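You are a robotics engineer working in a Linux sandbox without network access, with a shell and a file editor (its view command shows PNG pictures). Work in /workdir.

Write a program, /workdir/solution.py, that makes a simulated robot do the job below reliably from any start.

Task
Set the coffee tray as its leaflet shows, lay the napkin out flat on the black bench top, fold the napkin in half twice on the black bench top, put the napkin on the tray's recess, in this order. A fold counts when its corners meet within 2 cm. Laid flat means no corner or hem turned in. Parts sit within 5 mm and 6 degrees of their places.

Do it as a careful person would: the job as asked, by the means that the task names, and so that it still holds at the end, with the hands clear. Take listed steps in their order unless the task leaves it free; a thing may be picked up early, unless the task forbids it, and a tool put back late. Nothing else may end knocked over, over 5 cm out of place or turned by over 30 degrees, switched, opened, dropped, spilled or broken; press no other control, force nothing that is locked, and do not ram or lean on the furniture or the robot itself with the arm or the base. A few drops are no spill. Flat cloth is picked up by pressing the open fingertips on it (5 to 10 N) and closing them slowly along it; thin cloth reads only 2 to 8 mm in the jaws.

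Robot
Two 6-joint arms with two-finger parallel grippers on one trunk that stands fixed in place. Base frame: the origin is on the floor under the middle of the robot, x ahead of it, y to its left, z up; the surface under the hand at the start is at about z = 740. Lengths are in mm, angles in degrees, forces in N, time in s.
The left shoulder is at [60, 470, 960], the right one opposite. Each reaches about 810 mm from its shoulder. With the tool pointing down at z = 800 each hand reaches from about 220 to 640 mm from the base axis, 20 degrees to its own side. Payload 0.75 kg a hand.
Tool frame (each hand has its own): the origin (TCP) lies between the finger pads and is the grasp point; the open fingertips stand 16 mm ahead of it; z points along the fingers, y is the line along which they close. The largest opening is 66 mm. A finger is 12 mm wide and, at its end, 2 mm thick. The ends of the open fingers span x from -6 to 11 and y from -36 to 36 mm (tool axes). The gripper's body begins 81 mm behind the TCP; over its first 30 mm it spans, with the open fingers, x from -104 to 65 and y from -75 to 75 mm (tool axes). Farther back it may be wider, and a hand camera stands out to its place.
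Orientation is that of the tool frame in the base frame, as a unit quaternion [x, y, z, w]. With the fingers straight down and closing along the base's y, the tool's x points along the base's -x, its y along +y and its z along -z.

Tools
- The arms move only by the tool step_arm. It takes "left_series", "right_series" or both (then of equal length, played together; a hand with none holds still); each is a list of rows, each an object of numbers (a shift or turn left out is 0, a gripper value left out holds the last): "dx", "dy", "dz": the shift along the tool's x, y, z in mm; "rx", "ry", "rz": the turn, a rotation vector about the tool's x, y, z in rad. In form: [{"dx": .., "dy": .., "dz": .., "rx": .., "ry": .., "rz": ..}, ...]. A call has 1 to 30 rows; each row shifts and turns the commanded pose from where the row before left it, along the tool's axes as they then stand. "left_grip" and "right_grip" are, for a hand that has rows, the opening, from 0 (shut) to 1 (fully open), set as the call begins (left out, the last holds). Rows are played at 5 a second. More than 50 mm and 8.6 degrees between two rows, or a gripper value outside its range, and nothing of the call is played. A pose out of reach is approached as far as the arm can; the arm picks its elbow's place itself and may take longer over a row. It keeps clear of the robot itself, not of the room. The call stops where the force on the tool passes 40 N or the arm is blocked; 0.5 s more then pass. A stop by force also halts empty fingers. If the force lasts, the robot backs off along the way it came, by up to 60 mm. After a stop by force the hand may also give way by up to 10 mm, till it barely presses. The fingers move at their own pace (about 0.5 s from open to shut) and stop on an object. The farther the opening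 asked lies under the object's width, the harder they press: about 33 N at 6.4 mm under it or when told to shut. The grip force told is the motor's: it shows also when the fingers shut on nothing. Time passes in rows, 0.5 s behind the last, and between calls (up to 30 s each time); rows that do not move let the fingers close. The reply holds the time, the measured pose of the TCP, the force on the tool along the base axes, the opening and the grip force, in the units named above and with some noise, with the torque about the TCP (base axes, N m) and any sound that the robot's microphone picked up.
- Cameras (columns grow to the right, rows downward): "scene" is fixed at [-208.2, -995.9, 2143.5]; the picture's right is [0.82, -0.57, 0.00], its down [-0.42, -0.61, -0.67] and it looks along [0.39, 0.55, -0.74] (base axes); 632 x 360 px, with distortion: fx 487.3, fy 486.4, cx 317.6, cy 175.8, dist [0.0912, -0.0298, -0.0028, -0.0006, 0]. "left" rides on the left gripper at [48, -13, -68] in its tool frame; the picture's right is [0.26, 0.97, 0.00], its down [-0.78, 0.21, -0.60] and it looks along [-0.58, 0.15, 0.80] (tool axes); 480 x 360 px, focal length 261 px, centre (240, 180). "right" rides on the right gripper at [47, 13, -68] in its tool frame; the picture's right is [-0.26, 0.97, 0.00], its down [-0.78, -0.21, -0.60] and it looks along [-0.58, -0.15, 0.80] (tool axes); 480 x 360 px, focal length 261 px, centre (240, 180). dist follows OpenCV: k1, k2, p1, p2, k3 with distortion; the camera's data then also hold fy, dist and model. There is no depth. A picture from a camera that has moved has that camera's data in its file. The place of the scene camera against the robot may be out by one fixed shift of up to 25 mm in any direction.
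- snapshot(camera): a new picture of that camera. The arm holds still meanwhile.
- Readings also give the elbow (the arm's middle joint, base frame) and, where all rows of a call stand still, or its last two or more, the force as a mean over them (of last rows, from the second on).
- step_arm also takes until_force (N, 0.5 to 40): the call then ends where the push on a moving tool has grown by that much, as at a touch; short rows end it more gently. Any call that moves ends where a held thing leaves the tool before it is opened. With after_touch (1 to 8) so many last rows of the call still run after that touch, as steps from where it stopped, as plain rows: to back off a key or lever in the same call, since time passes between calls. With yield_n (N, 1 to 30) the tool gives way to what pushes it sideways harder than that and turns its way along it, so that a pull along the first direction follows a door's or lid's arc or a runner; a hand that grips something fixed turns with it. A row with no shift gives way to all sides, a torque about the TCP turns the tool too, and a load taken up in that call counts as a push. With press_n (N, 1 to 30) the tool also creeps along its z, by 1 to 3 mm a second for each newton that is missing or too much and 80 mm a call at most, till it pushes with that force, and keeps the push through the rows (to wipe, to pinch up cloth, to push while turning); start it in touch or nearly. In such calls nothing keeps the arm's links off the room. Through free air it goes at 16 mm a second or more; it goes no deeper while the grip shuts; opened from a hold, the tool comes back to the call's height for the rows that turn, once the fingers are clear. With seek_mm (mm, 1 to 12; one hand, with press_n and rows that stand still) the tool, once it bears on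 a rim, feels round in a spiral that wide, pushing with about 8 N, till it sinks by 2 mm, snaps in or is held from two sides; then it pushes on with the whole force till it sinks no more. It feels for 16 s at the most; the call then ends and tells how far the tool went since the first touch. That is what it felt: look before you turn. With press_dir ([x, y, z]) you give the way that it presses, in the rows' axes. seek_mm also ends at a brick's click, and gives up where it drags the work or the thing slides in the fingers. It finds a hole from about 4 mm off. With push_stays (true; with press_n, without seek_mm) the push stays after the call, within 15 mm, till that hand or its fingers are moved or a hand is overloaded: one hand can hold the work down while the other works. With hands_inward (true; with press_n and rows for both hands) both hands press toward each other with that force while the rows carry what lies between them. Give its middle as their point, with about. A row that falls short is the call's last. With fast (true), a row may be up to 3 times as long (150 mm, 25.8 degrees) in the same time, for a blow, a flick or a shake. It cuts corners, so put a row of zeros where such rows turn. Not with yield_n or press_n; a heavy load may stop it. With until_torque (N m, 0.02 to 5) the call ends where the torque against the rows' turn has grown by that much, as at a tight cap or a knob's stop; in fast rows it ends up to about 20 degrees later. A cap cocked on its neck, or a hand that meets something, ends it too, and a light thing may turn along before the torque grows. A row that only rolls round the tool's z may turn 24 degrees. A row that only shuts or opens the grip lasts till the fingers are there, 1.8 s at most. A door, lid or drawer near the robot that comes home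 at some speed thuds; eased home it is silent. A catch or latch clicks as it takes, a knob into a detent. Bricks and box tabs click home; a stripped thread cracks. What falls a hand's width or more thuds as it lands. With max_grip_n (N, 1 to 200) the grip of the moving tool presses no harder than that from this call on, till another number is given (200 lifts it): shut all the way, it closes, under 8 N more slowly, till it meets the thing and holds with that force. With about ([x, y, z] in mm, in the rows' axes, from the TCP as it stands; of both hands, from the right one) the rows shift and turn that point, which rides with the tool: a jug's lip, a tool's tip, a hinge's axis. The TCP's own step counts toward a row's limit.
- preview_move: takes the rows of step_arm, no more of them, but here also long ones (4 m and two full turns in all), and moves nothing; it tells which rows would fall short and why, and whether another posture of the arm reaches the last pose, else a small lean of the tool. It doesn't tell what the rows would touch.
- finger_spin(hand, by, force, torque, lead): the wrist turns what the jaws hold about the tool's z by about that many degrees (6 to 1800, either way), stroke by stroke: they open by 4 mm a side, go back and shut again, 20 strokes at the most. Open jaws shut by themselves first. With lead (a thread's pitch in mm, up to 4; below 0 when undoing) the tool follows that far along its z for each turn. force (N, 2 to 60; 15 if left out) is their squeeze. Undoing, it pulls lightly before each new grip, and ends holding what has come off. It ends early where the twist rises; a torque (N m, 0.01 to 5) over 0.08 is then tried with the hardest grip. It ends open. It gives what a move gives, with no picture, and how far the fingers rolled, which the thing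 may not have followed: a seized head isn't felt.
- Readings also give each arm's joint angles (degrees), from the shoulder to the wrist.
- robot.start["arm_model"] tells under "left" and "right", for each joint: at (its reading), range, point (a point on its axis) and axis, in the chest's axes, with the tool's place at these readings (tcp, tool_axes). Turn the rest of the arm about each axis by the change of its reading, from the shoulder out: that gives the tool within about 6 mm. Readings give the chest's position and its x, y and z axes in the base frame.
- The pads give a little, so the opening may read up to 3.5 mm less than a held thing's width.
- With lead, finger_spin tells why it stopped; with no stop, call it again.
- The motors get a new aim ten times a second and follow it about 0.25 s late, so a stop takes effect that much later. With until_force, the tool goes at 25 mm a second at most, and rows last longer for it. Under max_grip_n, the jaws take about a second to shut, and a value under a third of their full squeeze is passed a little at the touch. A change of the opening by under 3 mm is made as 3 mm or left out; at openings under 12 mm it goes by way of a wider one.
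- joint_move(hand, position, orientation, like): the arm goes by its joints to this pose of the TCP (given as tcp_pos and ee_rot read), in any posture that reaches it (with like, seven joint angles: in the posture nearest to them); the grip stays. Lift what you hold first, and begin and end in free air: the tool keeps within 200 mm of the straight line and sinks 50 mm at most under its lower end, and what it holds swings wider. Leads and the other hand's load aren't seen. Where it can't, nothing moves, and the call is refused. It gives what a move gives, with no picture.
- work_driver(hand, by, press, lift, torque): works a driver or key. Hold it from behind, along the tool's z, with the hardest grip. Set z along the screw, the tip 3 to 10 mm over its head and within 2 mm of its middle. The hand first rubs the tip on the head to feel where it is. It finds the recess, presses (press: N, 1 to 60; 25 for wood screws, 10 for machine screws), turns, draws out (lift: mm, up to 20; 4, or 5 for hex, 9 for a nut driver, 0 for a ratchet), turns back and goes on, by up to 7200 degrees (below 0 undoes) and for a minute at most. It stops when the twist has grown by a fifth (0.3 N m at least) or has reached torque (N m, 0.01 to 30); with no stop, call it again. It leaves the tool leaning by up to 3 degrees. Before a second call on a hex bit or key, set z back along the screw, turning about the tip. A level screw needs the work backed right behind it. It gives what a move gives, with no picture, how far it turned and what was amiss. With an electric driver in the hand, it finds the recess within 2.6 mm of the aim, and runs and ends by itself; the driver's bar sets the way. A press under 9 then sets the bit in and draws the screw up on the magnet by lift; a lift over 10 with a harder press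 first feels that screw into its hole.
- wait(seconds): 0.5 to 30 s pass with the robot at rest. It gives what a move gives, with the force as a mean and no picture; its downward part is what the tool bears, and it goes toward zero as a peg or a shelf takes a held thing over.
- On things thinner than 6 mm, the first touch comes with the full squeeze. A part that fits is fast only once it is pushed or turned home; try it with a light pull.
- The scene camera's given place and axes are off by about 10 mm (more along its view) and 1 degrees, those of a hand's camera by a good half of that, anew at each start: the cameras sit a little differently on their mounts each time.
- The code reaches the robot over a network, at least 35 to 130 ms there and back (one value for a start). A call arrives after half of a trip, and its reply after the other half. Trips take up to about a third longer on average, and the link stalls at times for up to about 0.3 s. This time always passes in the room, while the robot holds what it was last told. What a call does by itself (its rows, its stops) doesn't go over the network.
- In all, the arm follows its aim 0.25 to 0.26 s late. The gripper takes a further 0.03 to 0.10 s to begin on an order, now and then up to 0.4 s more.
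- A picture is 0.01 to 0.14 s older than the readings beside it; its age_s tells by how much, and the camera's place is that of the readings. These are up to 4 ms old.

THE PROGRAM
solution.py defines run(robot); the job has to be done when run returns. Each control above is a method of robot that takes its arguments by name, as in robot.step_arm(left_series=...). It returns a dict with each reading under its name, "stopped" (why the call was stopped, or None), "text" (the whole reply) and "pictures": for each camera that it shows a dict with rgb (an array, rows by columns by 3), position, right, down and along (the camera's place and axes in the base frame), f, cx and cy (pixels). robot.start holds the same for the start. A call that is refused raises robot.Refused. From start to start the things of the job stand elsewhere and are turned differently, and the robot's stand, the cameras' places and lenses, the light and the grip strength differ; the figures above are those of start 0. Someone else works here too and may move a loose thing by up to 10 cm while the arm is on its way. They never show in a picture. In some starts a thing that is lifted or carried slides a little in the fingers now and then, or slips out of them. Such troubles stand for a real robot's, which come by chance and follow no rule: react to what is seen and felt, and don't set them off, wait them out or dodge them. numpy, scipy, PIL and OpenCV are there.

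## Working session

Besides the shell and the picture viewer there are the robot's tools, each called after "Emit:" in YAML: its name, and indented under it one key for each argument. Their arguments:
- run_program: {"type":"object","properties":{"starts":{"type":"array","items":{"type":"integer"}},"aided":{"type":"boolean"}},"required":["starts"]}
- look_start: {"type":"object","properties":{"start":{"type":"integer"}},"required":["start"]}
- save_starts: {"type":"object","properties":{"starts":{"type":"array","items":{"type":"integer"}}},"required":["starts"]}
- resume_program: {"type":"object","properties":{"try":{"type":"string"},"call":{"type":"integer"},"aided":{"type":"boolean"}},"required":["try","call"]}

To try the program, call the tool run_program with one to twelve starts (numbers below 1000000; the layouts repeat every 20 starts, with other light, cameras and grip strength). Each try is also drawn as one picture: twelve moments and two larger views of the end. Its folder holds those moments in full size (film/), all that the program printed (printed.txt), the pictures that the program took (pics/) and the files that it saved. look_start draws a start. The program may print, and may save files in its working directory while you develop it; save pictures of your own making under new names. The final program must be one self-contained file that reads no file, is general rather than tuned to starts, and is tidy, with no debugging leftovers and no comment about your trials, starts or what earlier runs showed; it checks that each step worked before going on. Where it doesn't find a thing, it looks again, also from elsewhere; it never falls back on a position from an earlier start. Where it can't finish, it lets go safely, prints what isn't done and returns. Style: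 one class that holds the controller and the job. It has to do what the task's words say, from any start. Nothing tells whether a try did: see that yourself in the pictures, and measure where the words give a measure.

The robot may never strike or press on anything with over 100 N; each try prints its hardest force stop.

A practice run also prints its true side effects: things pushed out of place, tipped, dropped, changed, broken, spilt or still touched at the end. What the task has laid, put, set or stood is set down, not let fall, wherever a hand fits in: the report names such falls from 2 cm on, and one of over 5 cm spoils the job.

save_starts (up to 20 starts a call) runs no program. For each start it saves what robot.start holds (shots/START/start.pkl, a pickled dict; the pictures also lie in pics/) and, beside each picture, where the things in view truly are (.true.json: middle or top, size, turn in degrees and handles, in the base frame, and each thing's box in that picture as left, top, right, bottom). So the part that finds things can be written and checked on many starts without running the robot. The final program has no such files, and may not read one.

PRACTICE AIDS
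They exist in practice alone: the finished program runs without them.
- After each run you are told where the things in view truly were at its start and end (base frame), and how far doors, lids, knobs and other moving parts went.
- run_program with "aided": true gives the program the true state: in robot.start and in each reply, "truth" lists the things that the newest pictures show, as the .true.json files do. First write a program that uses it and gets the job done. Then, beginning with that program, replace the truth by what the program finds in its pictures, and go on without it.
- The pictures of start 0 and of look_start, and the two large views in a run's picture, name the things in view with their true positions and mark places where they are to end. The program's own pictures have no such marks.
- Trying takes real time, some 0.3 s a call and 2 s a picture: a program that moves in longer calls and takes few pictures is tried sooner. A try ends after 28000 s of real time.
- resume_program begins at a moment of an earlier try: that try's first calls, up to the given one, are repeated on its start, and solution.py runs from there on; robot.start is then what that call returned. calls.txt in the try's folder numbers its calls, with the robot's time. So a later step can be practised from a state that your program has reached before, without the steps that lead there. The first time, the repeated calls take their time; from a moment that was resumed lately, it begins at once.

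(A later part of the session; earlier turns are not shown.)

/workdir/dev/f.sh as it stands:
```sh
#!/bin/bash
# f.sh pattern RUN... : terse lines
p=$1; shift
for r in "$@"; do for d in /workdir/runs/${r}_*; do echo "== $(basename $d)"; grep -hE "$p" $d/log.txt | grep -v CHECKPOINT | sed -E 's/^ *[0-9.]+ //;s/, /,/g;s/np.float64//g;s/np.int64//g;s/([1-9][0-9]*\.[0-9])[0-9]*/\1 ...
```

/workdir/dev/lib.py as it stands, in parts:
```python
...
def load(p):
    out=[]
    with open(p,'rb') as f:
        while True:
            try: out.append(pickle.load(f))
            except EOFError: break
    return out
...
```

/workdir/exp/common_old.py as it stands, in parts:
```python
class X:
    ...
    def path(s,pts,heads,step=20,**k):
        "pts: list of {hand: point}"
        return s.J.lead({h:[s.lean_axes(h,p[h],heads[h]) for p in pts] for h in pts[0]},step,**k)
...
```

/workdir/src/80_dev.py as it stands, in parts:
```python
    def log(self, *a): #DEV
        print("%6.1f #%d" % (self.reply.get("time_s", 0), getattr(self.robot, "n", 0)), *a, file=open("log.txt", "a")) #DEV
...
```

Emit:
run_program:
  starts: [0,1,2,3,4,5,6,7,9,10,11,12]
  aided: true

```text
start 0: the program ran to its end; ended at 513 s after 272 calls; force stops 1, the hardest at 40 N; side effects: none; picture: runs/095_start0/film.png
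truly, at the start (base frame, mm): small water glass middle [610.0, -238.0, 776.0], turned -57.0 degrees; brass candle dish middle [503.0, -238.0, 746.0], turned -80.0 degrees; mini pumpkin middle [724.0, -266.0, 763.0], turned -94.0 degrees; red sugar pot middle [415.0, -242.0, 759.0], turned -90.0 degrees; little cream jug middle [333.0, -235.0, 766.0], turned -163.0 degrees; little saucer middle [381.0, -321.0, 748.0], turned -96.0 degrees; green coffee cup middle [298.0, -318.0, 765.0], turned -84.0 degrees; wooden sugar lid middle [482.0, -319.0, 753.0], turned -84.0 degrees; night light candle middle [590.0, -313.0, 751.0], turned -112.0 degrees; napkin middle [500.0, 206.0, 757.0], its own corners [[496.0, 313.0, 742.0], [491.0, 222.0, 740.0], [450.0, 119.0, 741.0], [461.0, 116.0, 743.0]], 21% lying open; black bench top top [545.0, 33.0, 740.0], turned 90.0 degrees; tray's recess top [391.0, -72.0, 748.0], turned -90.0 degrees; oak coffee tray middle [460.0, -72.0, 749.0], turned -90.0 degrees; raffia spool middle [395.0, -435.0, 754.0], turned -90.0 degrees; pin frog middle [315.0, -435.0, 750.0], turned -90.0 degrees; stem tape middle [475.0, -435.0, 749.0], turned -90.0 degrees
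truly, at the end (base frame, mm): small water glass middle [610.0, -238.0, 776.0], turned -57.0 degrees; brass candle dish middle [503.0, -238.0, 746.0], turned -80.0 degrees; mini pumpkin middle [724.0, -266.0, 763.0], turned -94.0 degrees; red sugar pot middle [415.0, -242.0, 759.0], turned -90.0 degrees; little cream jug middle [333.0, -235.0, 766.0], turned -163.0 degrees; little saucer middle [381.0, -321.0, 748.0], turned -96.0 degrees; green coffee cup middle [298.0, -318.0, 765.0], turned -84.0 degrees; wooden sugar lid middle [482.0, -319.0, 753.0], turned -84.0 degrees; night light candle middle [590.0, -313.0, 751.0], turned -112.0 degrees; napkin middle [336.0, 70.0, 759.0], its own corners [[427.0, 85.0, 746.0], [421.0, 98.0, 742.0], [425.0, 102.0, 742.0], [405.0, 87.0, 756.0]], 21% lying open; black bench top top [545.0, 33.0, 740.0], turned 90.0 degrees; tray's recess top [377.0, -46.0, 748.0], turned -92.0 degrees; pin frog middle [315.0, -435.0, 750.0], turned -90.0 degrees; raffia spool middle [395.0, -435.0, 754.0], turned -90.0 degrees; brown box right front ear middle [317.0, -592.0, 741.0], turned to -0.0 degrees (shut 90.0, open 0.0); brown box inner wall middle [430.0, -532.0, 741.0], turned to -0.0 degrees (shut 90.0, open 0.0)
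truly, parts that move: brown box right front ear turns from 90 (shut) to 0 (open) degrees: -0 at the start, -0 to -0 on the way, -0 at the end; brown box inner wall turns from 90 (shut) to 0 (open) degrees: -0 at the start, -0 to -0 on the way, -0 at the end; brown box wall top turns from 90 (shut) to 0 (open) degrees: -0 at the start, -0 to -0 on the way, -0 at the end

start 1: the program ran to its end; ended at 318 s after 165 calls; force stops 0; side effects: none; picture: runs/095_start1/film.png
truly, at the start (base frame, mm): small water glass middle [688.0, -274.0, 776.0], turned 17.0 degrees; brass candle dish middle [511.0, -239.0, 746.0], turned -103.0 degrees; mini pumpkin middle [604.0, -284.0, 763.0], turned -176.0 degrees; red sugar pot middle [408.0, -233.0, 759.0], turned -177.0 degrees; little cream jug middle [331.0, -224.0, 766.0], turned -93.0 degrees; little saucer middle [389.0, -319.0, 748.0], turned 1.0 degrees; green coffee cup middle [307.0, -320.0, 765.0], turned -90.0 degrees; wooden sugar lid middle [465.0, -320.0, 753.0], turned -90.0 degrees; night light candle middle [530.0, -308.0, 751.0], turned -99.0 degrees; napkin middle [443.0, 202.0, 761.0], its own corners [[493.0, 308.0, 741.0], [439.0, 227.0, 741.0], [359.0, 118.0, 741.0], [485.0, 200.0, 760.0]], 23% lying open; black bench top top [545.0, 33.0, 740.0], turned 90.0 degrees; tray's recess top [391.0, -72.0, 748.0], turned -90.0 degrees; oak coffee tray middle [460.0, -72.0, 749.0], turned -90.0 degrees; raffia spool middle [395.0, -435.0, 754.0], turned -90.0 degrees; pin frog middle [315.0, -435.0, 750.0], turned -90.0 degrees; stem tape middle [475.0, -435.0, 749.0], turned -90.0 degrees
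truly, at the end (base frame, mm): small water glass middle [688.0, -274.0, 776.0], turned 17.0 degrees; brass candle dish middle [511.0, -239.0, 746.0], turned -103.0 degrees; mini pumpkin middle [604.0, -284.0, 763.0], turned -176.0 degrees; red sugar pot middle [408.0, -233.0, 759.0], turned -177.0 degrees; little cream jug middle [331.0, -224.0, 766.0], turned -93.0 degrees; little saucer middle [389.0, -319.0, 748.0], turned 1.0 degrees; green coffee cup middle [307.0, -320.0, 765.0], turned -90.0 degrees; wooden sugar lid middle [465.0, -320.0, 753.0], turned -90.0 degrees; night light candle middle [530.0, -308.0, 751.0], turned -99.0 degrees; napkin middle [331.0, 74.0, 757.0], its own corners [[416.0, 103.0, 741.0], [424.0, 103.0, 741.0], [425.0, 114.0, 744.0], [414.0, 70.0, 754.0]], 25% lying open; black bench top top [545.0, 33.0, 740.0], turned 90.0 degrees; tray's recess top [376.0, -55.0, 748.0], turned -92.0 degrees; pin frog middle [315.0, -435.0, 750.0], turned -90.0 degrees; raffia spool middle [395.0, -435.0, 754.0], turned -90.0 degrees; brown box right front ear middle [317.0, -592.0, 741.0], turned to -0.0 degrees (shut 90.0, open 0.0); brown box inner wall middle [430.0, -532.0, 741.0], turned to -0.0 degrees (shut 90.0, open 0.0)
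truly, parts that move: brown box right front ear turns from 90 (shut) to 0 (open) degrees: -0 at the start, -0 to -0 on the way, -0 at the end; brown box inner wall turns from 90 (shut) to 0 (open) degrees: -0 at the start, -0 to -0 on the way, -0 at the end; brown box right side turns from 90 (shut) to 0 (open) degrees: -0 at the start, -0 to -0 on the way, -0 at the end

start 2: the program ran to its end; ended at 314 s after 164 calls; force stops 0; side effects: none; picture: runs/095_start2/film.png
truly, at the start (base frame, mm): small water glass middle [723.0, -265.0, 776.0], turned 140.0 degrees; brass candle dish middle [681.0, -425.0, 746.0], turned 75.0 degrees; mini pumpkin middle [696.0, -350.0, 763.0], turned 99.0 degrees; red sugar pot middle [354.0, -461.0, 759.0], turned -77.0 degrees; little cream jug middle [536.0, -343.0, 766.0], turned 96.0 degrees; little saucer middle [430.0, -359.0, 748.0], turned 71.0 degrees; green coffee cup middle [300.0, -361.0, 765.0], turned -79.0 degrees; wooden sugar lid middle [494.0, -455.0, 753.0], turned -147.0 degrees; night light candle middle [602.0, -407.0, 751.0], turned 108.0 degrees; napkin middle [416.0, 140.0, 760.0], its own corners [[466.0, 237.0, 741.0], [413.0, 145.0, 741.0], [336.0, 71.0, 741.0], [308.0, 143.0, 741.0]], 22% lying open; black bench top top [545.0, -67.0, 740.0], turned 90.0 degrees; tray's recess top [391.0, -172.0, 748.0], turned -90.0 degrees; oak coffee tray middle [460.0, -172.0, 749.0], turned -90.0 degrees; pin frog middle [315.0, -535.0, 750.0], turned -90.0 degrees; raffia spool middle [395.0, -535.0, 754.0], turned -90.0 degrees; stem tape middle [475.0, -535.0, 749.0], turned -90.0 degrees
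truly, at the end (base frame, mm): small water glass middle [723.0, -265.0, 776.0], turned 140.0 degrees; brass candle dish middle [681.0, -425.0, 746.0], turned 75.0 degrees; mini pumpkin middle [696.0, -350.0, 763.0], turned 99.0 degrees; red sugar pot middle [354.0, -461.0, 759.0], turned -77.0 degrees; little cream jug middle [536.0, -343.0, 766.0], turned 96.0 degrees; little saucer middle [430.0, -359.0, 748.0], turned 71.0 degrees; green coffee cup middle [300.0, -361.0, 765.0], turned -79.0 degrees; wooden sugar lid middle [494.0, -455.0, 753.0], turned -147.0 degrees; night light candle middle [602.0, -407.0, 751.0], turned 108.0 degrees; napkin middle [367.0, 48.0, 745.0], its own corners [[416.0, 132.0, 742.0], [436.0, 112.0, 741.0], [449.0, 107.0, 747.0], [429.0, 104.0, 741.0]], 27% lying open; black bench top top [545.0, -67.0, 740.0], turned 90.0 degrees; tray's recess top [391.0, -172.0, 748.0], turned -90.0 degrees; pin frog middle [315.0, -535.0, 750.0], turned -90.0 degrees; raffia spool middle [395.0, -535.0, 754.0], turned -90.0 degrees; stem tape middle [475.0, -535.0, 749.0], turned -90.0 degrees; brown box inner wall middle [430.0, -632.0, 741.0], turned to -0.0 degrees (shut 90.0, open 0.0)
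truly, parts that move: brown box inner wall turns from 90 (shut) to 0 (open) degrees: -0 at the start, -0 to -0 on the way, -0 at the end

start 3: the program ran to its end; ended at 392 s after 224 calls; force stops 0; side effects: none; picture: runs/095_start3/film.png
truly, at the start (base frame, mm): small water glass middle [720.0, -286.0, 776.0], turned -63.0 degrees; brass candle dish middle [595.0, -343.0, 746.0], turned 164.0 degrees; mini pumpkin middle [755.0, -382.0, 763.0], turned -146.0 degrees; red sugar pot middle [467.0, -345.0, 759.0], turned -162.0 degrees; little cream jug middle [367.0, -344.0, 766.0], turned -61.0 degrees; little saucer middle [387.0, -420.0, 748.0], turned -90.0 degrees; green coffee cup middle [287.0, -413.0, 765.0], turned -95.0 degrees; wooden sugar lid middle [465.0, -420.0, 753.0], turned -90.0 degrees; night light candle middle [578.0, -421.0, 751.0], turned 58.0 degrees; napkin middle [404.0, 101.0, 757.0], its own corners [[471.0, 205.0, 748.0], [407.0, 130.0, 741.0], [288.0, 36.0, 741.0], [438.0, 72.0, 760.0]], 24% lying open; black bench top top [545.0, -67.0, 740.0], turned 90.0 degrees; tray's recess top [391.0, -172.0, 748.0], turned -90.0 degrees; raffia spool middle [395.0, -535.0, 754.0], turned -90.0 degrees; pin frog middle [315.0, -535.0, 750.0], turned -90.0 degrees; stem tape middle [475.0, -535.0, 749.0], turned -90.0 degrees; oak coffee tray middle [460.0, -172.0, 749.0], turned -90.0 degrees
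truly, at the end (base frame, mm): small water glass middle [720.0, -286.0, 776.0], turned -63.0 degrees; brass candle dish middle [595.0, -343.0, 746.0], turned 164.0 degrees; mini pumpkin middle [755.0, -382.0, 763.0], turned -146.0 degrees; red sugar pot middle [467.0, -345.0, 759.0], turned -162.0 degrees; little cream jug middle [367.0, -344.0, 766.0], turned -61.0 degrees; little saucer middle [387.0, -420.0, 748.0], turned -90.0 degrees; green coffee cup middle [287.0, -413.0, 765.0], turned -95.0 degrees; wooden sugar lid middle [465.0, -420.0, 753.0], turned -90.0 degrees; night light candle middle [578.0, -421.0, 751.0], turned 58.0 degrees; napkin middle [351.0, 112.0, 743.0], its own corners [[416.0, 261.0, 741.0], [411.0, -9.0, 760.0], [416.0, -34.0, 742.0], [386.0, 240.0, 740.0]], 50% lying open; black bench top top [545.0, -67.0, 740.0], turned 90.0 degrees; tray's recess top [391.0, -172.0, 748.0], turned -90.0 degrees; pin frog middle [315.0, -535.0, 750.0], turned -90.0 degrees; raffia spool middle [395.0, -535.0, 754.0], turned -90.0 degrees; stem tape middle [475.0, -535.0, 749.0], turned -90.0 degrees; brown box inner wall middle [430.0, -632.0, 741.0], turned to -0.0 degrees (shut 90.0, open 0.0)
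truly, parts that move: brown box inner wall turns from 90 (shut) to 0 (open) degrees: -0 at the start, -0 to -0 on the way, -0 at the end

start 4: the program ran to its end; ended at 405 s after 206 calls; force stops 0; side effects: none; picture: runs/095_start4/film.png
truly, at the start (base frame, mm): small water glass middle [683.0, -231.0, 776.0], turned 0.0 degrees; brass candle dish middle [420.0, -241.0, 746.0], turned -72.0 degrees; mini pumpkin middle [682.0, -311.0, 763.0], turned -70.0 degrees; red sugar pot middle [596.0, -243.0, 759.0], turned 176.0 degrees; little cream jug middle [295.0, -237.0, 766.0], turned -77.0 degrees; little saucer middle [389.0, -357.0, 748.0], turned -179.0 degrees; green coffee cup middle [300.0, -314.0, 765.0], turned -94.0 degrees; wooden sugar lid middle [507.0, -251.0, 753.0], turned -83.0 degrees; night light candle middle [527.0, -328.0, 751.0], turned -95.0 degrees; napkin middle [486.0, 178.0, 761.0], its own corners [[517.0, 292.0, 745.0], [486.0, 199.0, 741.0], [412.0, 49.0, 741.0], [525.0, 215.0, 771.0]], 26% lying open; black bench top top [545.0, 33.0, 740.0], turned 90.0 degrees; tray's recess top [391.0, -72.0, 748.0], turned -90.0 degrees; oak coffee tray middle [460.0, -72.0, 749.0], turned -90.0 degrees; raffia spool middle [395.0, -435.0, 754.0], turned -90.0 degrees; pin frog middle [315.0, -435.0, 750.0], turned -90.0 degrees; stem tape middle [475.0, -435.0, 749.0], turned -90.0 degrees
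truly, at the end (base frame, mm): small water glass middle [683.0, -231.0, 776.0], turned 0.0 degrees; brass candle dish middle [420.0, -241.0, 746.0], turned -72.0 degrees; mini pumpkin middle [682.0, -311.0, 763.0], turned -70.0 degrees; red sugar pot middle [596.0, -243.0, 759.0], turned 176.0 degrees; little cream jug middle [295.0, -237.0, 766.0], turned -77.0 degrees; little saucer middle [389.0, -357.0, 748.0], turned -179.0 degrees; green coffee cup middle [300.0, -314.0, 765.0], turned -94.0 degrees; wooden sugar lid middle [507.0, -251.0, 753.0], turned -83.0 degrees; night light candle middle [527.0, -328.0, 751.0], turned -95.0 degrees; napkin middle [367.0, 188.0, 745.0], its own corners [[428.0, 116.0, 745.0], [515.0, 240.0, 741.0], [278.0, 373.0, 748.0], [437.0, 130.0, 741.0]], 54% lying open; black bench top top [545.0, 33.0, 740.0], turned 90.0 degrees; tray's recess top [371.0, -77.0, 748.0], turned -87.0 degrees; pin frog middle [315.0, -435.0, 750.0], turned -90.0 degrees; raffia spool middle [395.0, -435.0, 754.0], turned -90.0 degrees; brown box right front ear middle [317.0, -592.0, 741.0], turned to -0.0 degrees (shut 90.0, open 0.0); brown box inner wall middle [430.0, -532.0, 741.0], turned to -0.0 degrees (shut 90.0, open 0.0)
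truly, parts that move: brown box right front ear turns from 90 (shut) to 0 (open) degrees: -0 at the start, -0 to -0 on the way, -0 at the end; brown box inner wall turns from 90 (shut) to 0 (open) degrees: -0 at the start, -0 to -0 on the way, -0 at the end; brown box front wall turns from 90 (shut) to 0 (open) degrees: -0 at the start, -0 to -0 on the way, -0 at the end

start 5: the program ran to its end; ended at 361 s after 187 calls; force stops 0; side effects: none; picture: runs/095_start5/film.png
truly, at the start (base frame, mm): small water glass middle [592.0, -371.0, 776.0], turned -83.0 degrees; brass candle dish middle [503.0, -337.0, 746.0], turned -104.0 degrees; mini pumpkin middle [707.0, -294.0, 763.0], turned 153.0 degrees; red sugar pot middle [420.0, -341.0, 759.0], turned -178.0 degrees; little cream jug middle [336.0, -332.0, 766.0], turned -57.0 degrees; little saucer middle [422.0, -421.0, 748.0], turned -30.0 degrees; green coffee cup middle [322.0, -438.0, 765.0], turned -36.0 degrees; wooden sugar lid middle [747.0, -380.0, 753.0], turned -152.0 degrees; night light candle middle [532.0, -440.0, 751.0], turned 93.0 degrees; napkin middle [428.0, 58.0, 759.0], its own corners [[449.0, 180.0, 742.0], [434.0, 80.0, 741.0], [342.0, -50.0, 741.0], [469.0, 58.0, 751.0]], 22% lying open; black bench top top [545.0, -67.0, 740.0], turned 90.0 degrees; tray's recess top [391.0, -172.0, 748.0], turned -90.0 degrees; oak coffee tray middle [460.0, -172.0, 749.0], turned -90.0 degrees; raffia spool middle [395.0, -535.0, 754.0], turned -90.0 degrees; pin frog middle [315.0, -535.0, 750.0], turned -90.0 degrees; stem tape middle [475.0, -535.0, 749.0], turned -90.0 degrees
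truly, at the end (base frame, mm): small water glass middle [592.0, -371.0, 776.0], turned -83.0 degrees; brass candle dish middle [503.0, -337.0, 746.0], turned -104.0 degrees; mini pumpkin middle [707.0, -294.0, 763.0], turned 153.0 degrees; red sugar pot middle [420.0, -341.0, 759.0], turned -178.0 degrees; little cream jug middle [336.0, -332.0, 766.0], turned -57.0 degrees; little saucer middle [422.0, -421.0, 748.0], turned -30.0 degrees; green coffee cup middle [322.0, -438.0, 765.0], turned -36.0 degrees; wooden sugar lid middle [747.0, -380.0, 753.0], turned -152.0 degrees; night light candle middle [532.0, -440.0, 751.0], turned 93.0 degrees; napkin middle [391.0, -170.0, 752.0], its own corners [[466.0, -107.0, 752.0], [457.0, -101.0, 749.0], [454.0, -88.0, 749.0], [461.0, -107.0, 751.0]], 26% lying open; black bench top top [545.0, -67.0, 740.0], turned 90.0 degrees; tray's recess top [391.0, -172.0, 748.0], turned -90.0 degrees; pin frog middle [315.0, -535.0, 750.0], turned -90.0 degrees; raffia spool middle [395.0, -535.0, 754.0], turned -90.0 degrees; stem tape middle [475.0, -535.0, 749.0], turned -90.0 degrees; brown box inner wall middle [430.0, -632.0, 741.0], turned to -0.0 degrees (shut 90.0, open 0.0)
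truly, parts that move: brown box inner wall turns from 90 (shut) to 0 (open) degrees: -0 at the start, -0 to -0 on the way, -0 at the end

start 6: the program ran to its end; ended at 328 s after 182 calls; force stops 0; side effects: none; picture: runs/095_start6/film.png
truly, at the start (base frame, mm): small water glass middle [548.0, -233.0, 776.0], turned -114.0 degrees; brass candle dish middle [656.0, -239.0, 746.0], turned 157.0 degrees; mini pumpkin middle [730.0, -250.0, 763.0], turned -97.0 degrees; red sugar pot middle [460.0, -245.0, 759.0], turned 172.0 degrees; little cream jug middle [291.0, -229.0, 766.0], turned -66.0 degrees; little saucer middle [441.0, -350.0, 748.0], turned 59.0 degrees; green coffee cup middle [289.0, -347.0, 765.0], turned -51.0 degrees; wooden sugar lid middle [369.0, -231.0, 753.0], turned 95.0 degrees; night light candle middle [563.0, -305.0, 751.0], turned -78.0 degrees; napkin middle [435.0, 245.0, 759.0], its own corners [[498.0, 324.0, 748.0], [430.0, 254.0, 741.0], [379.0, 155.0, 741.0], [449.0, 191.0, 750.0]], 19% lying open; black bench top top [545.0, 33.0, 740.0], turned 90.0 degrees; tray's recess top [391.0, -72.0, 748.0], turned -90.0 degrees; oak coffee tray middle [460.0, -72.0, 749.0], turned -90.0 degrees; raffia spool middle [395.0, -435.0, 754.0], turned -90.0 degrees; pin frog middle [315.0, -435.0, 750.0], turned -90.0 degrees; stem tape middle [475.0, -435.0, 749.0], turned -90.0 degrees
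truly, at the end (base frame, mm): small water glass middle [548.0, -233.0, 776.0], turned -114.0 degrees; brass candle dish middle [656.0, -239.0, 746.0], turned 157.0 degrees; mini pumpkin middle [730.0, -250.0, 763.0], turned -97.0 degrees; red sugar pot middle [460.0, -245.0, 759.0], turned 172.0 degrees; little cream jug middle [291.0, -229.0, 766.0], turned -66.0 degrees; little saucer middle [441.0, -350.0, 748.0], turned 59.0 degrees; green coffee cup middle [289.0, -347.0, 765.0], turned -51.0 degrees; wooden sugar lid middle [369.0, -231.0, 753.0], turned 95.0 degrees; night light candle middle [563.0, -305.0, 751.0], turned -78.0 degrees; napkin middle [458.0, 239.0, 743.0], its own corners [[338.0, 410.0, 745.0], [301.0, 116.0, 741.0], [558.0, 76.0, 741.0], [621.0, 333.0, 755.0]], 88% lying open; black bench top top [545.0, 33.0, 740.0], turned 90.0 degrees; tray's recess top [391.0, -72.0, 748.0], turned -90.0 degrees; pin frog middle [315.0, -435.0, 750.0], turned -90.0 degrees; raffia spool middle [395.0, -435.0, 754.0], turned -90.0 degrees; brown box right front ear middle [317.0, -592.0, 741.0], turned to -0.0 degrees (shut 90.0, open 0.0); brown box inner wall middle [430.0, -532.0, 741.0], turned to -0.0 degrees (shut 90.0, open 0.0)
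truly, parts that move: brown box inner wall turns from 90 (shut) to 0 (open) degrees: -0 at the start, -0 to -0 on the way, -0 at the end; brown box front wall turns from 90 (shut) to 0 (open) degrees: -0 at the start, -0 to -0 on the way, -0 at the end; brown box right front ear turns from 90 (shut) to 0 (open) degrees: -0 at the start, -0 to -0 on the way, -0 at the end

start 7: the program ran to its end; ended at 566 s after 310 calls; force stops 0; side effects: none; picture: runs/095_start7/film.png
truly, at the start (base frame, mm): small water glass middle [581.0, -346.0, 776.0], turned -99.0 degrees; brass candle dish middle [508.0, -340.0, 746.0], turned -91.0 degrees; mini pumpkin middle [552.0, -435.0, 763.0], turned -37.0 degrees; red sugar pot middle [428.0, -341.0, 759.0], turned -105.0 degrees; little cream jug middle [346.0, -338.0, 766.0], turned 2.0 degrees; little saucer middle [395.0, -426.0, 748.0], turned -90.0 degrees; green coffee cup middle [302.0, -416.0, 765.0], turned -82.0 degrees; wooden sugar lid middle [465.0, -420.0, 753.0], turned -90.0 degrees; night light candle middle [730.0, -271.0, 751.0], turned -150.0 degrees; napkin middle [502.0, 84.0, 755.0], its own corners [[531.0, 180.0, 741.0], [486.0, 103.0, 740.0], [418.0, 3.0, 741.0], [510.0, 64.0, 776.0]], 23% lying open; black bench top top [545.0, -67.0, 740.0], turned 90.0 degrees; tray's recess top [391.0, -172.0, 748.0], turned -90.0 degrees; stem tape middle [475.0, -535.0, 749.0], turned -90.0 degrees; raffia spool middle [395.0, -535.0, 754.0], turned -90.0 degrees; votive middle [555.0, -530.0, 753.0], turned -90.0 degrees; oak coffee tray middle [460.0, -172.0, 749.0], turned -90.0 degrees
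truly, at the end (base frame, mm): small water glass middle [581.0, -346.0, 776.0], turned -99.0 degrees; brass candle dish middle [508.0, -340.0, 746.0], turned -91.0 degrees; mini pumpkin middle [552.0, -435.0, 763.0], turned -37.0 degrees; red sugar pot middle [428.0, -341.0, 759.0], turned -105.0 degrees; little cream jug middle [346.0, -338.0, 766.0], turned 2.0 degrees; little saucer middle [395.0, -426.0, 748.0], turned -90.0 degrees; green coffee cup middle [302.0, -416.0, 765.0], turned -82.0 degrees; wooden sugar lid middle [465.0, -420.0, 753.0], turned -90.0 degrees; night light candle middle [730.0, -271.0, 751.0], turned -150.0 degrees; napkin middle [476.0, 103.0, 742.0], its own corners [[342.0, -56.0, 741.0], [333.0, 220.0, 741.0], [606.0, 263.0, 745.0], [602.0, -2.0, 743.0]], 96% lying open; black bench top top [545.0, -67.0, 740.0], turned 90.0 degrees; tray's recess top [391.0, -172.0, 748.0], turned -90.0 degrees; pin frog middle [315.0, -535.0, 750.0], turned -90.0 degrees; raffia spool middle [395.0, -535.0, 754.0], turned -90.0 degrees; stem tape middle [475.0, -535.0, 749.0], turned -90.0 degrees; brown box inner wall middle [430.0, -632.0, 741.0], turned to -0.0 degrees (shut 90.0, open 0.0)
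truly, parts that move: brown box inner wall turns from 90 (shut) to 0 (open) degrees: -0 at the start, -0 to -0 on the way, -0 at the end

start 9: the program ran to its end; ended at 399 s after 208 calls; force stops 0; side effects: none; picture: runs/095_start9/film.png
truly, at the start (base frame, mm): small water glass middle [655.0, -232.0, 776.0], turned 85.0 degrees; brass candle dish middle [545.0, -262.0, 746.0], turned -76.0 degrees; mini pumpkin middle [637.0, -310.0, 763.0], turned 86.0 degrees; red sugar pot middle [436.0, -243.0, 759.0], turned -80.0 degrees; little cream jug middle [318.0, -225.0, 766.0], turned 0.0 degrees; little saucer middle [377.0, -318.0, 748.0], turned -89.0 degrees; green coffee cup middle [287.0, -314.0, 765.0], turned 41.0 degrees; wooden sugar lid middle [466.0, -325.0, 753.0], turned -92.0 degrees; night light candle middle [563.0, -327.0, 751.0], turned 88.0 degrees; napkin middle [432.0, 214.0, 758.0], its own corners [[474.0, 328.0, 741.0], [439.0, 239.0, 741.0], [337.0, 124.0, 741.0], [447.0, 203.0, 775.0]], 22% lying open; black bench top top [545.0, 33.0, 740.0], turned 90.0 degrees; tray's recess top [391.0, -72.0, 748.0], turned -90.0 degrees; oak coffee tray middle [460.0, -72.0, 749.0], turned -90.0 degrees; raffia spool middle [395.0, -435.0, 754.0], turned -90.0 degrees; pin frog middle [315.0, -435.0, 750.0], turned -90.0 degrees; stem tape middle [475.0, -435.0, 749.0], turned -90.0 degrees
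truly, at the end (base frame, mm): small water glass middle [655.0, -232.0, 776.0], turned 85.0 degrees; brass candle dish middle [545.0, -262.0, 746.0], turned -76.0 degrees; mini pumpkin middle [637.0, -310.0, 763.0], turned 86.0 degrees; red sugar pot middle [436.0, -243.0, 759.0], turned -80.0 degrees; little cream jug middle [318.0, -225.0, 766.0], turned 0.0 degrees; little saucer middle [377.0, -318.0, 748.0], turned -89.0 degrees; green coffee cup middle [287.0, -314.0, 765.0], turned 41.0 degrees; night light candle middle [563.0, -327.0, 751.0], turned 88.0 degrees; napkin middle [435.0, 229.0, 744.0], its own corners [[284.0, 110.0, 751.0], [303.0, 345.0, 752.0], [589.0, 369.0, 742.0], [546.0, 82.0, 751.0]], 81% lying open; black bench top top [545.0, 33.0, 740.0], turned 90.0 degrees; pin frog middle [315.0, -435.0, 750.0], turned -90.0 degrees; raffia spool middle [395.0, -435.0, 754.0], turned -90.0 degrees; brown box right front ear middle [317.0, -592.0, 741.0], turned to -0.0 degrees (shut 90.0, open 0.0); brown box inner wall middle [430.0, -532.0, 741.0], turned to -0.0 degrees (shut 90.0, open 0.0); stem tape middle [475.0, -435.0, 749.0], turned -90.0 degrees; brown box wall top middle [430.0, -561.0, 741.0], turned to -0.0 degrees (shut 90.0, open 0.0)
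truly, parts that move: brown box inner wall turns from 90 (shut) to 0 (open) degrees: -0 at the start, -0 to -0 on the way, -0 at the end; brown box right front ear turns from 90 (shut) to 0 (open) degrees: -0 at the start, -0 to -0 on the way, -0 at the end; brown box wall top turns from 90 (shut) to 0 (open) degrees: -0 at the start, -0 to -0 on the way, -0 at the end

start 10: the program ran to its end; ended at 560 s after 315 calls; force stops 0; side effects: none; picture: runs/095_start10/film.png
truly, at the start (base frame, mm): small water glass middle [726.0, -261.0, 776.0], turned -103.0 degrees; brass candle dish middle [540.0, -346.0, 746.0], turned -90.0 degrees; mini pumpkin middle [742.0, -385.0, 763.0], turned 83.0 degrees; red sugar pot middle [421.0, -348.0, 759.0], turned -93.0 degrees; little cream jug middle [354.0, -337.0, 766.0], turned -94.0 degrees; little saucer middle [385.0, -422.0, 748.0], turned -94.0 degrees; green coffee cup middle [301.0, -411.0, 765.0], turned -91.0 degrees; wooden sugar lid middle [522.0, -416.0, 753.0], turned -91.0 degrees; night light candle middle [668.0, -339.0, 751.0], turned -65.0 degrees; napkin middle [469.0, 91.0, 759.0], its own corners [[500.0, 200.0, 741.0], [495.0, 104.0, 741.0], [382.0, -4.0, 741.0], [414.0, 21.0, 744.0]], 22% lying open; black bench top top [545.0, -67.0, 740.0], turned 90.0 degrees; tray's recess top [391.0, -172.0, 748.0], turned -90.0 degrees; oak coffee tray middle [460.0, -172.0, 749.0], turned -90.0 degrees; raffia spool middle [395.0, -535.0, 754.0], turned -90.0 degrees; pin frog middle [315.0, -535.0, 750.0], turned -90.0 degrees; stem tape middle [475.0, -535.0, 749.0], turned -90.0 degrees
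truly, at the end (base frame, mm): small water glass middle [726.0, -261.0, 776.0], turned -103.0 degrees; brass candle dish middle [540.0, -346.0, 746.0], turned -90.0 degrees; mini pumpkin middle [742.0, -385.0, 763.0], turned 83.0 degrees; red sugar pot middle [421.0, -348.0, 759.0], turned -93.0 degrees; little cream jug middle [354.0, -337.0, 766.0], turned -94.0 degrees; little saucer middle [385.0, -422.0, 748.0], turned -94.0 degrees; green coffee cup middle [301.0, -411.0, 765.0], turned -91.0 degrees; wooden sugar lid middle [522.0, -416.0, 753.0], turned -91.0 degrees; night light candle middle [668.0, -339.0, 751.0], turned -65.0 degrees; napkin middle [375.0, 42.0, 745.0], its own corners [[442.0, 117.0, 741.0], [423.0, 68.0, 740.0], [453.0, 105.0, 741.0], [444.0, 112.0, 741.0]], 27% lying open; black bench top top [545.0, -67.0, 740.0], turned 90.0 degrees; tray's recess top [391.0, -172.0, 748.0], turned -90.0 degrees; pin frog middle [315.0, -535.0, 750.0], turned -90.0 degrees; raffia spool middle [395.0, -535.0, 754.0], turned -90.0 degrees; stem tape middle [475.0, -535.0, 749.0], turned -90.0 degrees; brown box inner wall middle [430.0, -632.0, 741.0], turned to -0.0 degrees (shut 90.0, open 0.0)
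truly, parts that move: brown box inner wall turns from 90 (shut) to 0 (open) degrees: -0 at the start, -0 to -0 on the way, -0 at the end; brown box right front ear turns from 90 (shut) to 0 (open) degrees: -0 at the start, -0 to -0 on the way, -0 at the end

start 11: the program ran to its end; ended at 490 s after 266 calls; force stops 2, the hardest at 40 N; side effects: none; picture: runs/095_start11/film.png
truly, at the start (base frame, mm): small water glass middle [676.0, -197.0, 776.0], turned -16.0 degrees; brass candle dish middle [748.0, -299.0, 746.0], turned 82.0 degrees; mini pumpkin middle [646.0, -283.0, 763.0], turned 15.0 degrees; red sugar pot middle [425.0, -241.0, 759.0], turned -103.0 degrees; little cream jug middle [337.0, -238.0, 766.0], turned -3.0 degrees; little saucer middle [387.0, -320.0, 748.0], turned -90.0 degrees; green coffee cup middle [307.0, -320.0, 765.0], turned -90.0 degrees; wooden sugar lid middle [466.0, -327.0, 753.0], turned -95.0 degrees; night light candle middle [532.0, -295.0, 751.0], turned 102.0 degrees; napkin middle [461.0, 221.0, 756.0], its own corners [[462.0, 345.0, 745.0], [453.0, 248.0, 741.0], [408.0, 118.0, 741.0], [457.0, 208.0, 758.0]], 23% lying open; black bench top top [545.0, 33.0, 740.0], turned 90.0 degrees; tray's recess top [391.0, -72.0, 748.0], turned -90.0 degrees; oak coffee tray middle [460.0, -72.0, 749.0], turned -90.0 degrees; raffia spool middle [395.0, -435.0, 754.0], turned -90.0 degrees; stem tape middle [475.0, -435.0, 749.0], turned -90.0 degrees; pin frog middle [315.0, -435.0, 750.0], turned -90.0 degrees
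truly, at the end (base frame, mm): small water glass middle [676.0, -197.0, 776.0], turned -16.0 degrees; brass candle dish middle [748.0, -299.0, 746.0], turned 82.0 degrees; mini pumpkin middle [646.0, -283.0, 763.0], turned 15.0 degrees; red sugar pot middle [425.0, -241.0, 759.0], turned -103.0 degrees; little cream jug middle [337.0, -238.0, 766.0], turned -3.0 degrees; little saucer middle [387.0, -320.0, 748.0], turned -90.0 degrees; green coffee cup middle [307.0, -320.0, 765.0], turned -90.0 degrees; wooden sugar lid middle [466.0, -327.0, 753.0], turned -95.0 degrees; night light candle middle [532.0, -295.0, 751.0], turned 102.0 degrees; napkin middle [417.0, 236.0, 741.0], its own corners [[293.0, 401.0, 745.0], [250.0, 113.0, 741.0], [540.0, 73.0, 751.0], [560.0, 340.0, 741.0]], 98% lying open; black bench top top [545.0, 33.0, 740.0], turned 90.0 degrees; tray's recess top [365.0, -74.0, 748.0], turned -87.0 degrees; pin frog middle [315.0, -435.0, 750.0], turned -90.0 degrees; raffia spool middle [395.0, -435.0, 754.0], turned -90.0 degrees; brown box right front ear middle [317.0, -592.0, 741.0], turned to -0.0 degrees (shut 90.0, open 0.0); brown box inner wall middle [430.0, -532.0, 741.0], turned to -0.0 degrees (shut 90.0, open 0.0)
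truly, parts that move: brown box right front ear turns from 90 (shut) to 0 (open) degrees: -0 at the start, -0 to -0 on the way, -0 at the end; brown box inner wall turns from 90 (shut) to 0 (open) degrees: -0 at the start, -0 to -0 on the way, -0 at the end

start 12: the program ran to its end; ended at 369 s after 187 calls; force stops 0; side effects: none; picture: runs/095_start12/film.png
truly, at the start (base frame, mm): small water glass middle [565.0, -245.0, 776.0], turned -92.0 degrees; brass candle dish middle [499.0, -237.0, 746.0], turned 3.0 degrees; mini pumpkin middle [736.0, -313.0, 763.0], turned -95.0 degrees; red sugar pot middle [415.0, -242.0, 759.0], turned -90.0 degrees; little saucer middle [410.0, -313.0, 748.0], turned -178.0 degrees; green coffee cup middle [307.0, -320.0, 765.0], turned -90.0 degrees; wooden sugar lid middle [631.0, -323.0, 753.0], turned -55.0 degrees; night light candle middle [636.0, -227.0, 751.0], turned -1.0 degrees; napkin middle [457.0, 214.0, 756.0], its own corners [[531.0, 308.0, 741.0], [468.0, 239.0, 741.0], [313.0, 178.0, 752.0], [492.0, 195.0, 751.0]], 27% lying open; black bench top top [545.0, 33.0, 740.0], turned 90.0 degrees; tray's recess top [391.0, -72.0, 748.0], turned -90.0 degrees; raffia spool middle [395.0, -435.0, 754.0], turned -90.0 degrees; oak coffee tray middle [460.0, -72.0, 749.0], turned -90.0 degrees; pin frog middle [315.0, -435.0, 750.0], turned -90.0 degrees; stem tape middle [475.0, -435.0, 749.0], turned -90.0 degrees; votive middle [555.0, -430.0, 753.0], turned -90.0 degrees
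truly, at the end (base frame, mm): small water glass middle [565.0, -245.0, 776.0], turned -92.0 degrees; brass candle dish middle [499.0, -237.0, 746.0], turned 3.0 degrees; mini pumpkin middle [736.0, -313.0, 763.0], turned -95.0 degrees; red sugar pot middle [415.0, -242.0, 759.0], turned -90.0 degrees; little cream jug middle [308.0, -231.0, 766.0], turned -127.0 degrees; little saucer middle [410.0, -313.0, 748.0], turned -178.0 degrees; green coffee cup middle [307.0, -320.0, 765.0], turned -90.0 degrees; wooden sugar lid middle [631.0, -323.0, 753.0], turned -55.0 degrees; night light candle middle [636.0, -227.0, 751.0], turned -1.0 degrees; napkin middle [334.0, 77.0, 761.0], its own corners [[428.0, 65.0, 760.0], [424.0, 51.0, 761.0], [433.0, 101.0, 741.0], [423.0, 87.0, 754.0]], 24% lying open; black bench top top [545.0, 33.0, 740.0], turned 90.0 degrees; tray's recess top [371.0, -37.0, 748.0], turned -95.0 degrees; pin frog middle [315.0, -435.0, 750.0], turned -90.0 degrees; raffia spool middle [395.0, -435.0, 754.0], turned -90.0 degrees; brown box right front ear middle [317.0, -592.0, 741.0], turned to -0.0 degrees (shut 90.0, open 0.0); brown box inner wall middle [430.0, -532.0, 741.0], turned to -0.0 degrees (shut 90.0, open 0.0)
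truly, parts that move: brown box right front ear turns from 90 (shut) to 0 (open) degrees: -0 at the start, -0 to -0 on the way, -0 at the end; brown box inner wall turns from 90 (shut) to 0 (open) degrees: -0 at the start, -0 to -0 on the way, -0 at the end; brown box wall top turns from 90 (shut) to 0 (open) degrees: -0 at the start, -0 to -0 on the way, -0 at the end; brown box front wall turns from 90 (shut) to 0 (open) degrees: -0 at the start, -0 to -0 on the way, -0 at the end
```

```bash
cd /workdir; cat > dev/traymove.py <<'E'
"traymove.py RUN : calls between which the tray moved"
import sys,glob,numpy as np; sys.path.insert(0,'/workdir/dev')
from lib import *
for d in sorted(glob.glob('/workdir/runs/%s_*'%sys.argv[1])):
    L=[e for e in load(d+'/log.pkl') if e[0]!='note']; last=None; out=[]
    for n,(name,kw,r) in enumerate(L):
        if r.get('stopped'): out.append('#%d %s'%(n,r['stopped'][:60]))
        for t in r.get('truth') or []:
            p={"tray's recess":lambda:np.array(t['top'][:2])+69*np.array([np.cos(np.radians(t['yaw']+90)),np.sin(np.radians(t['yaw']+90))]),'oak coffee tray':lambda:np.array(t['centre'][:2])}.get(t['name'])
            if p:
                p=p()
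                if last is not None and np.linalg.norm(p-last[1])>2: out.append('#%d-%d %s'%(last[0],n,(p-last[1]).round()))
                last=n,p; break
    print(d.split('/')[-1],out)
E
python3 dev/traymove.py 095; python3 dev/traymove.py 094 | grep -v '\[\]'; W=150 dev/f.sh "TRUTH survey 0.[7-9]|UNTUCK|CHECKPOINT flat|SHAPE|MIDLINE|RESULT|LAY tow|present" 095 | sed -E 's/TRUTH survey (\S+) .*/S\1/; s/LAY toward ([0-9]+).*/T\1/; s/MIDLINE.*/MID/' | awk '/^==/{printf "\n%s ",$2;next} /SHAPE|RESULT/{printf "\n   %s ",$0;next}{printf "%s; ",$0}'
```

```text
095_start0 ['#180-181 [-12.  11.]', '#201-202 [-0.  3.]', '#221-222 [-1.  4.]', '#239 stopped in row 1 (left hand): the force on the tool passed i', '#238-239 [-1.  5.]']
095_start1 ['#147-148 [-15.  15.]']
095_start10 []
095_start11 ['#74 stopped in row 1 (left hand): the force on the tool passed i', '#86 stopped in row 1 (left hand): the force on the tool passed i', '#93-94 [-18.  -1.]', '#100-101 [-7.  4.]']
095_start12 ['#169-170 [-22.  24.]', '#171-172 [2. 5.]']
095_start2 []
095_start3 []
095_start4 ['#53 stopped in row 6 (left hand): the held thing left the tool; ', '#123-124 [-13.  -4.]', '#130-131 [-6.  3.]']
095_start5 []
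095_start6 []
095_start7 []
095_start9 []
094_start4 ['#58 stopped in row 4 (left hand): the held thing left the tool; ', '#123 stopped in row 4 (right hand): the held thing left the tool;']
094_start6 ['#181 stopped in row 4 (right hand): the held thing left the tool;']

095_start0 #54 T243; #73 S0.90; #84 S0.95; #95 S0.99; #95 UNTUCK 0 7; #111 S0.79; #122 S0.98; #122 present [-41. -31.   0.] 0 0.98; #133 S0.99; #134 MID; 
   #157 SHAPE [151. 309.] [15. 19.  5.  5.] fill 0.95 turn -2 true [14,23,291,294,306,279] 
   #172 SHAPE [153. 157.] [ 6.  7.  4. 10.] fill 0.95 turn -1 true [7,8,20,23,11,24] 
   #193 SHAPE [249. 143.] [ 32. 141.   1.   4.] fill 0.42 turn -23 true [6,14,24,29,18,24] 
   #211 SHAPE [343. 144.] [ 38. 142.   1.   5.] fill 0.30 turn -17 true [6,15,24,29,18,24] 
   #231 SHAPE [356. 144.] [ 37. 141.   1.   7.] fill 0.31 turn -17 true [6,15,24,29,18,24] 
   #249 SHAPE [357. 143.] [ 32. 136.   2.   7.] fill 0.33 turn -17 true [6,15,24,29,18,24] 
   #267 SHAPE [358. 145.] [ 36. 138.   2.   7.] fill 0.33 turn -17 true [6,15,24,29,18,24] 
   #271 RESULT budget 
095_start1 #69 T249; #87 S0.94; #99 S0.98; #100 MID; 
   #124 SHAPE [149. 317.] [21. 23.  6. 13.] fill 0.93 turn 0 true [22,28,293,293,311,275] 
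   #139 SHAPE [149. 164.] [24.  9.  5.  9.] fill 0.90 turn 2 true [8,9,25,31,14,26] 
   #160 SHAPE [405. 275.] [  3.   0. 194. 124.] fill 0.21 turn 33 true [8,11,36,46,15,37] 
   #164 RESULT budget 
095_start10 #78 T231; #153 T231; #172 S0.89; #185 S0.96; #197 S0.95; #210 S0.98; #210 UNTUCK 1 27; #227 S0.94; #242 S0.97; #255 S0.97; #255 present [-86.  -5.   0.] -8 0.97; #269 S0.97; #270 MID; 
   #294 SHAPE [151. 304.] [ 4. 15.  5.  5.] fill 0.94 turn 0 true [7,27,283,297,304,276] 
   #310 SHAPE [159. 156.] [ 8.  7. 12.  3.] fill 0.92 turn -2 true [5,11,48,53,16,49] 
   #314 RESULT budget 
095_start11 #92 T335; #152 T260; #171 S0.94; #184 S0.98; #195 S0.98; #206 S0.99; #218 S0.97; #229 S0.99; #241 S0.97; #241 UNTUCK 0 12; #253 S0.95; #265 S0.99; 
   #265 RESULT budget 
095_start12 #69 T228; #86 S0.83; #98 S0.95; #110 S0.96; #110 present [  4. -22.   0.] -7 0.96; #122 S0.96; #123 MID; 
   #146 SHAPE [150. 303.] [3. 8. 7. 1.] fill 0.95 turn -1 true [7,8,288,293,295,286] 
   #161 SHAPE [153. 179.] [20. 13. 20. 22.] fill 0.86 turn -1 true [16,18,27,34,35,7] 
   #182 SHAPE [413. 249.] [ 11.   1. 192. 108.] fill 0.24 turn 30 true [15,22,23,55,41,37] 
   #186 RESULT budget 
095_start2 #88 T269; #104 S0.94; #119 S0.96; #120 MID; 
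   #144 SHAPE [151. 307.] [ 3. 19.  4.  3.] fill 0.93 turn -1 true [7,11,289,290,294,286] 
   #159 SHAPE [157. 171.] [11.  6. 25. 13.] fill 0.89 turn -1 true [15,21,28,31,42,11] 
   #163 RESULT budget 
095_start3 #77 T257; #94 S0.94; #105 S0.97; #120 S0.97; #120 UNTUCK 1 21; #137 S0.94; #152 S0.98; #166 S0.93; #182 S0.96; #182 present [-99.  -5.   0.] -4 0.96; #193 S0.97; #194 MID; 
   #219 SHAPE [148. 303.] [ 3. 15.  8. 21.] fill 0.94 turn 1 true [31,37,271,276,295,251] 
   #223 RESULT budget 
095_start4 #122 T307; #187 T258; 
   #205 RESULT budget 
095_start5 #62 T253; #80 S0.92; #92 S0.94; #104 S0.95; #115 S0.96; #116 MID; 
   #139 SHAPE [150. 305.] [ 3. 12.  3.  5.] fill 0.95 turn 0 true [10,16,290,296,305,281] 
   #154 SHAPE [156. 157.] [5. 9. 6. 7.] fill 0.92 turn 0 true [7,8,33,33,12,28] 
   #175 SHAPE [155. 152.] [ 4. 12. 15. 10.] fill 0.90 turn 3 true [6,10,13,17,21,8] 
   #186 SHAPE [154. 153.] [ 5.  9. 13. 10.] fill 0.90 turn 3 true [5,11,13,20,23,7] 
   #186 RESULT done 
095_start6 #55 T244; #75 S0.92; #87 S0.92; #99 S0.94; #112 S0.94; #124 S0.94; #124 UNTUCK 1 16; #144 S0.76; #156 S0.84; #168 S0.87; #181 S0.88; 
   #181 RESULT budget 
095_start7 #66 T255; #83 S0.97; #84 MID; 
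   #109 SHAPE [150. 306.] [ 4. 10.  6.  4.] fill 0.94 turn -2 true [4,11,294,295,297,291] 
   #125 SHAPE [154. 168.] [11.  6.  7.  8.] fill 0.91 turn 4 true [9,20,36,40,11,43] #177 T266; #195 S0.95; #206 S0.96; #221 S0.97; #221 UNTUCK 1 26; #240 S0.75; #254 S0.84; #268 S0.95; #279 S0.95; #294 S0.97; #309 S0.97; 
   #309 RESULT budget 
095_start9 #66 T230; #134 T213; #152 S0.74; #165 S0.84; #176 S0.81; #176 UNTUCK 0 12; #207 S0.81; 
   #207 RESULT budget 
```

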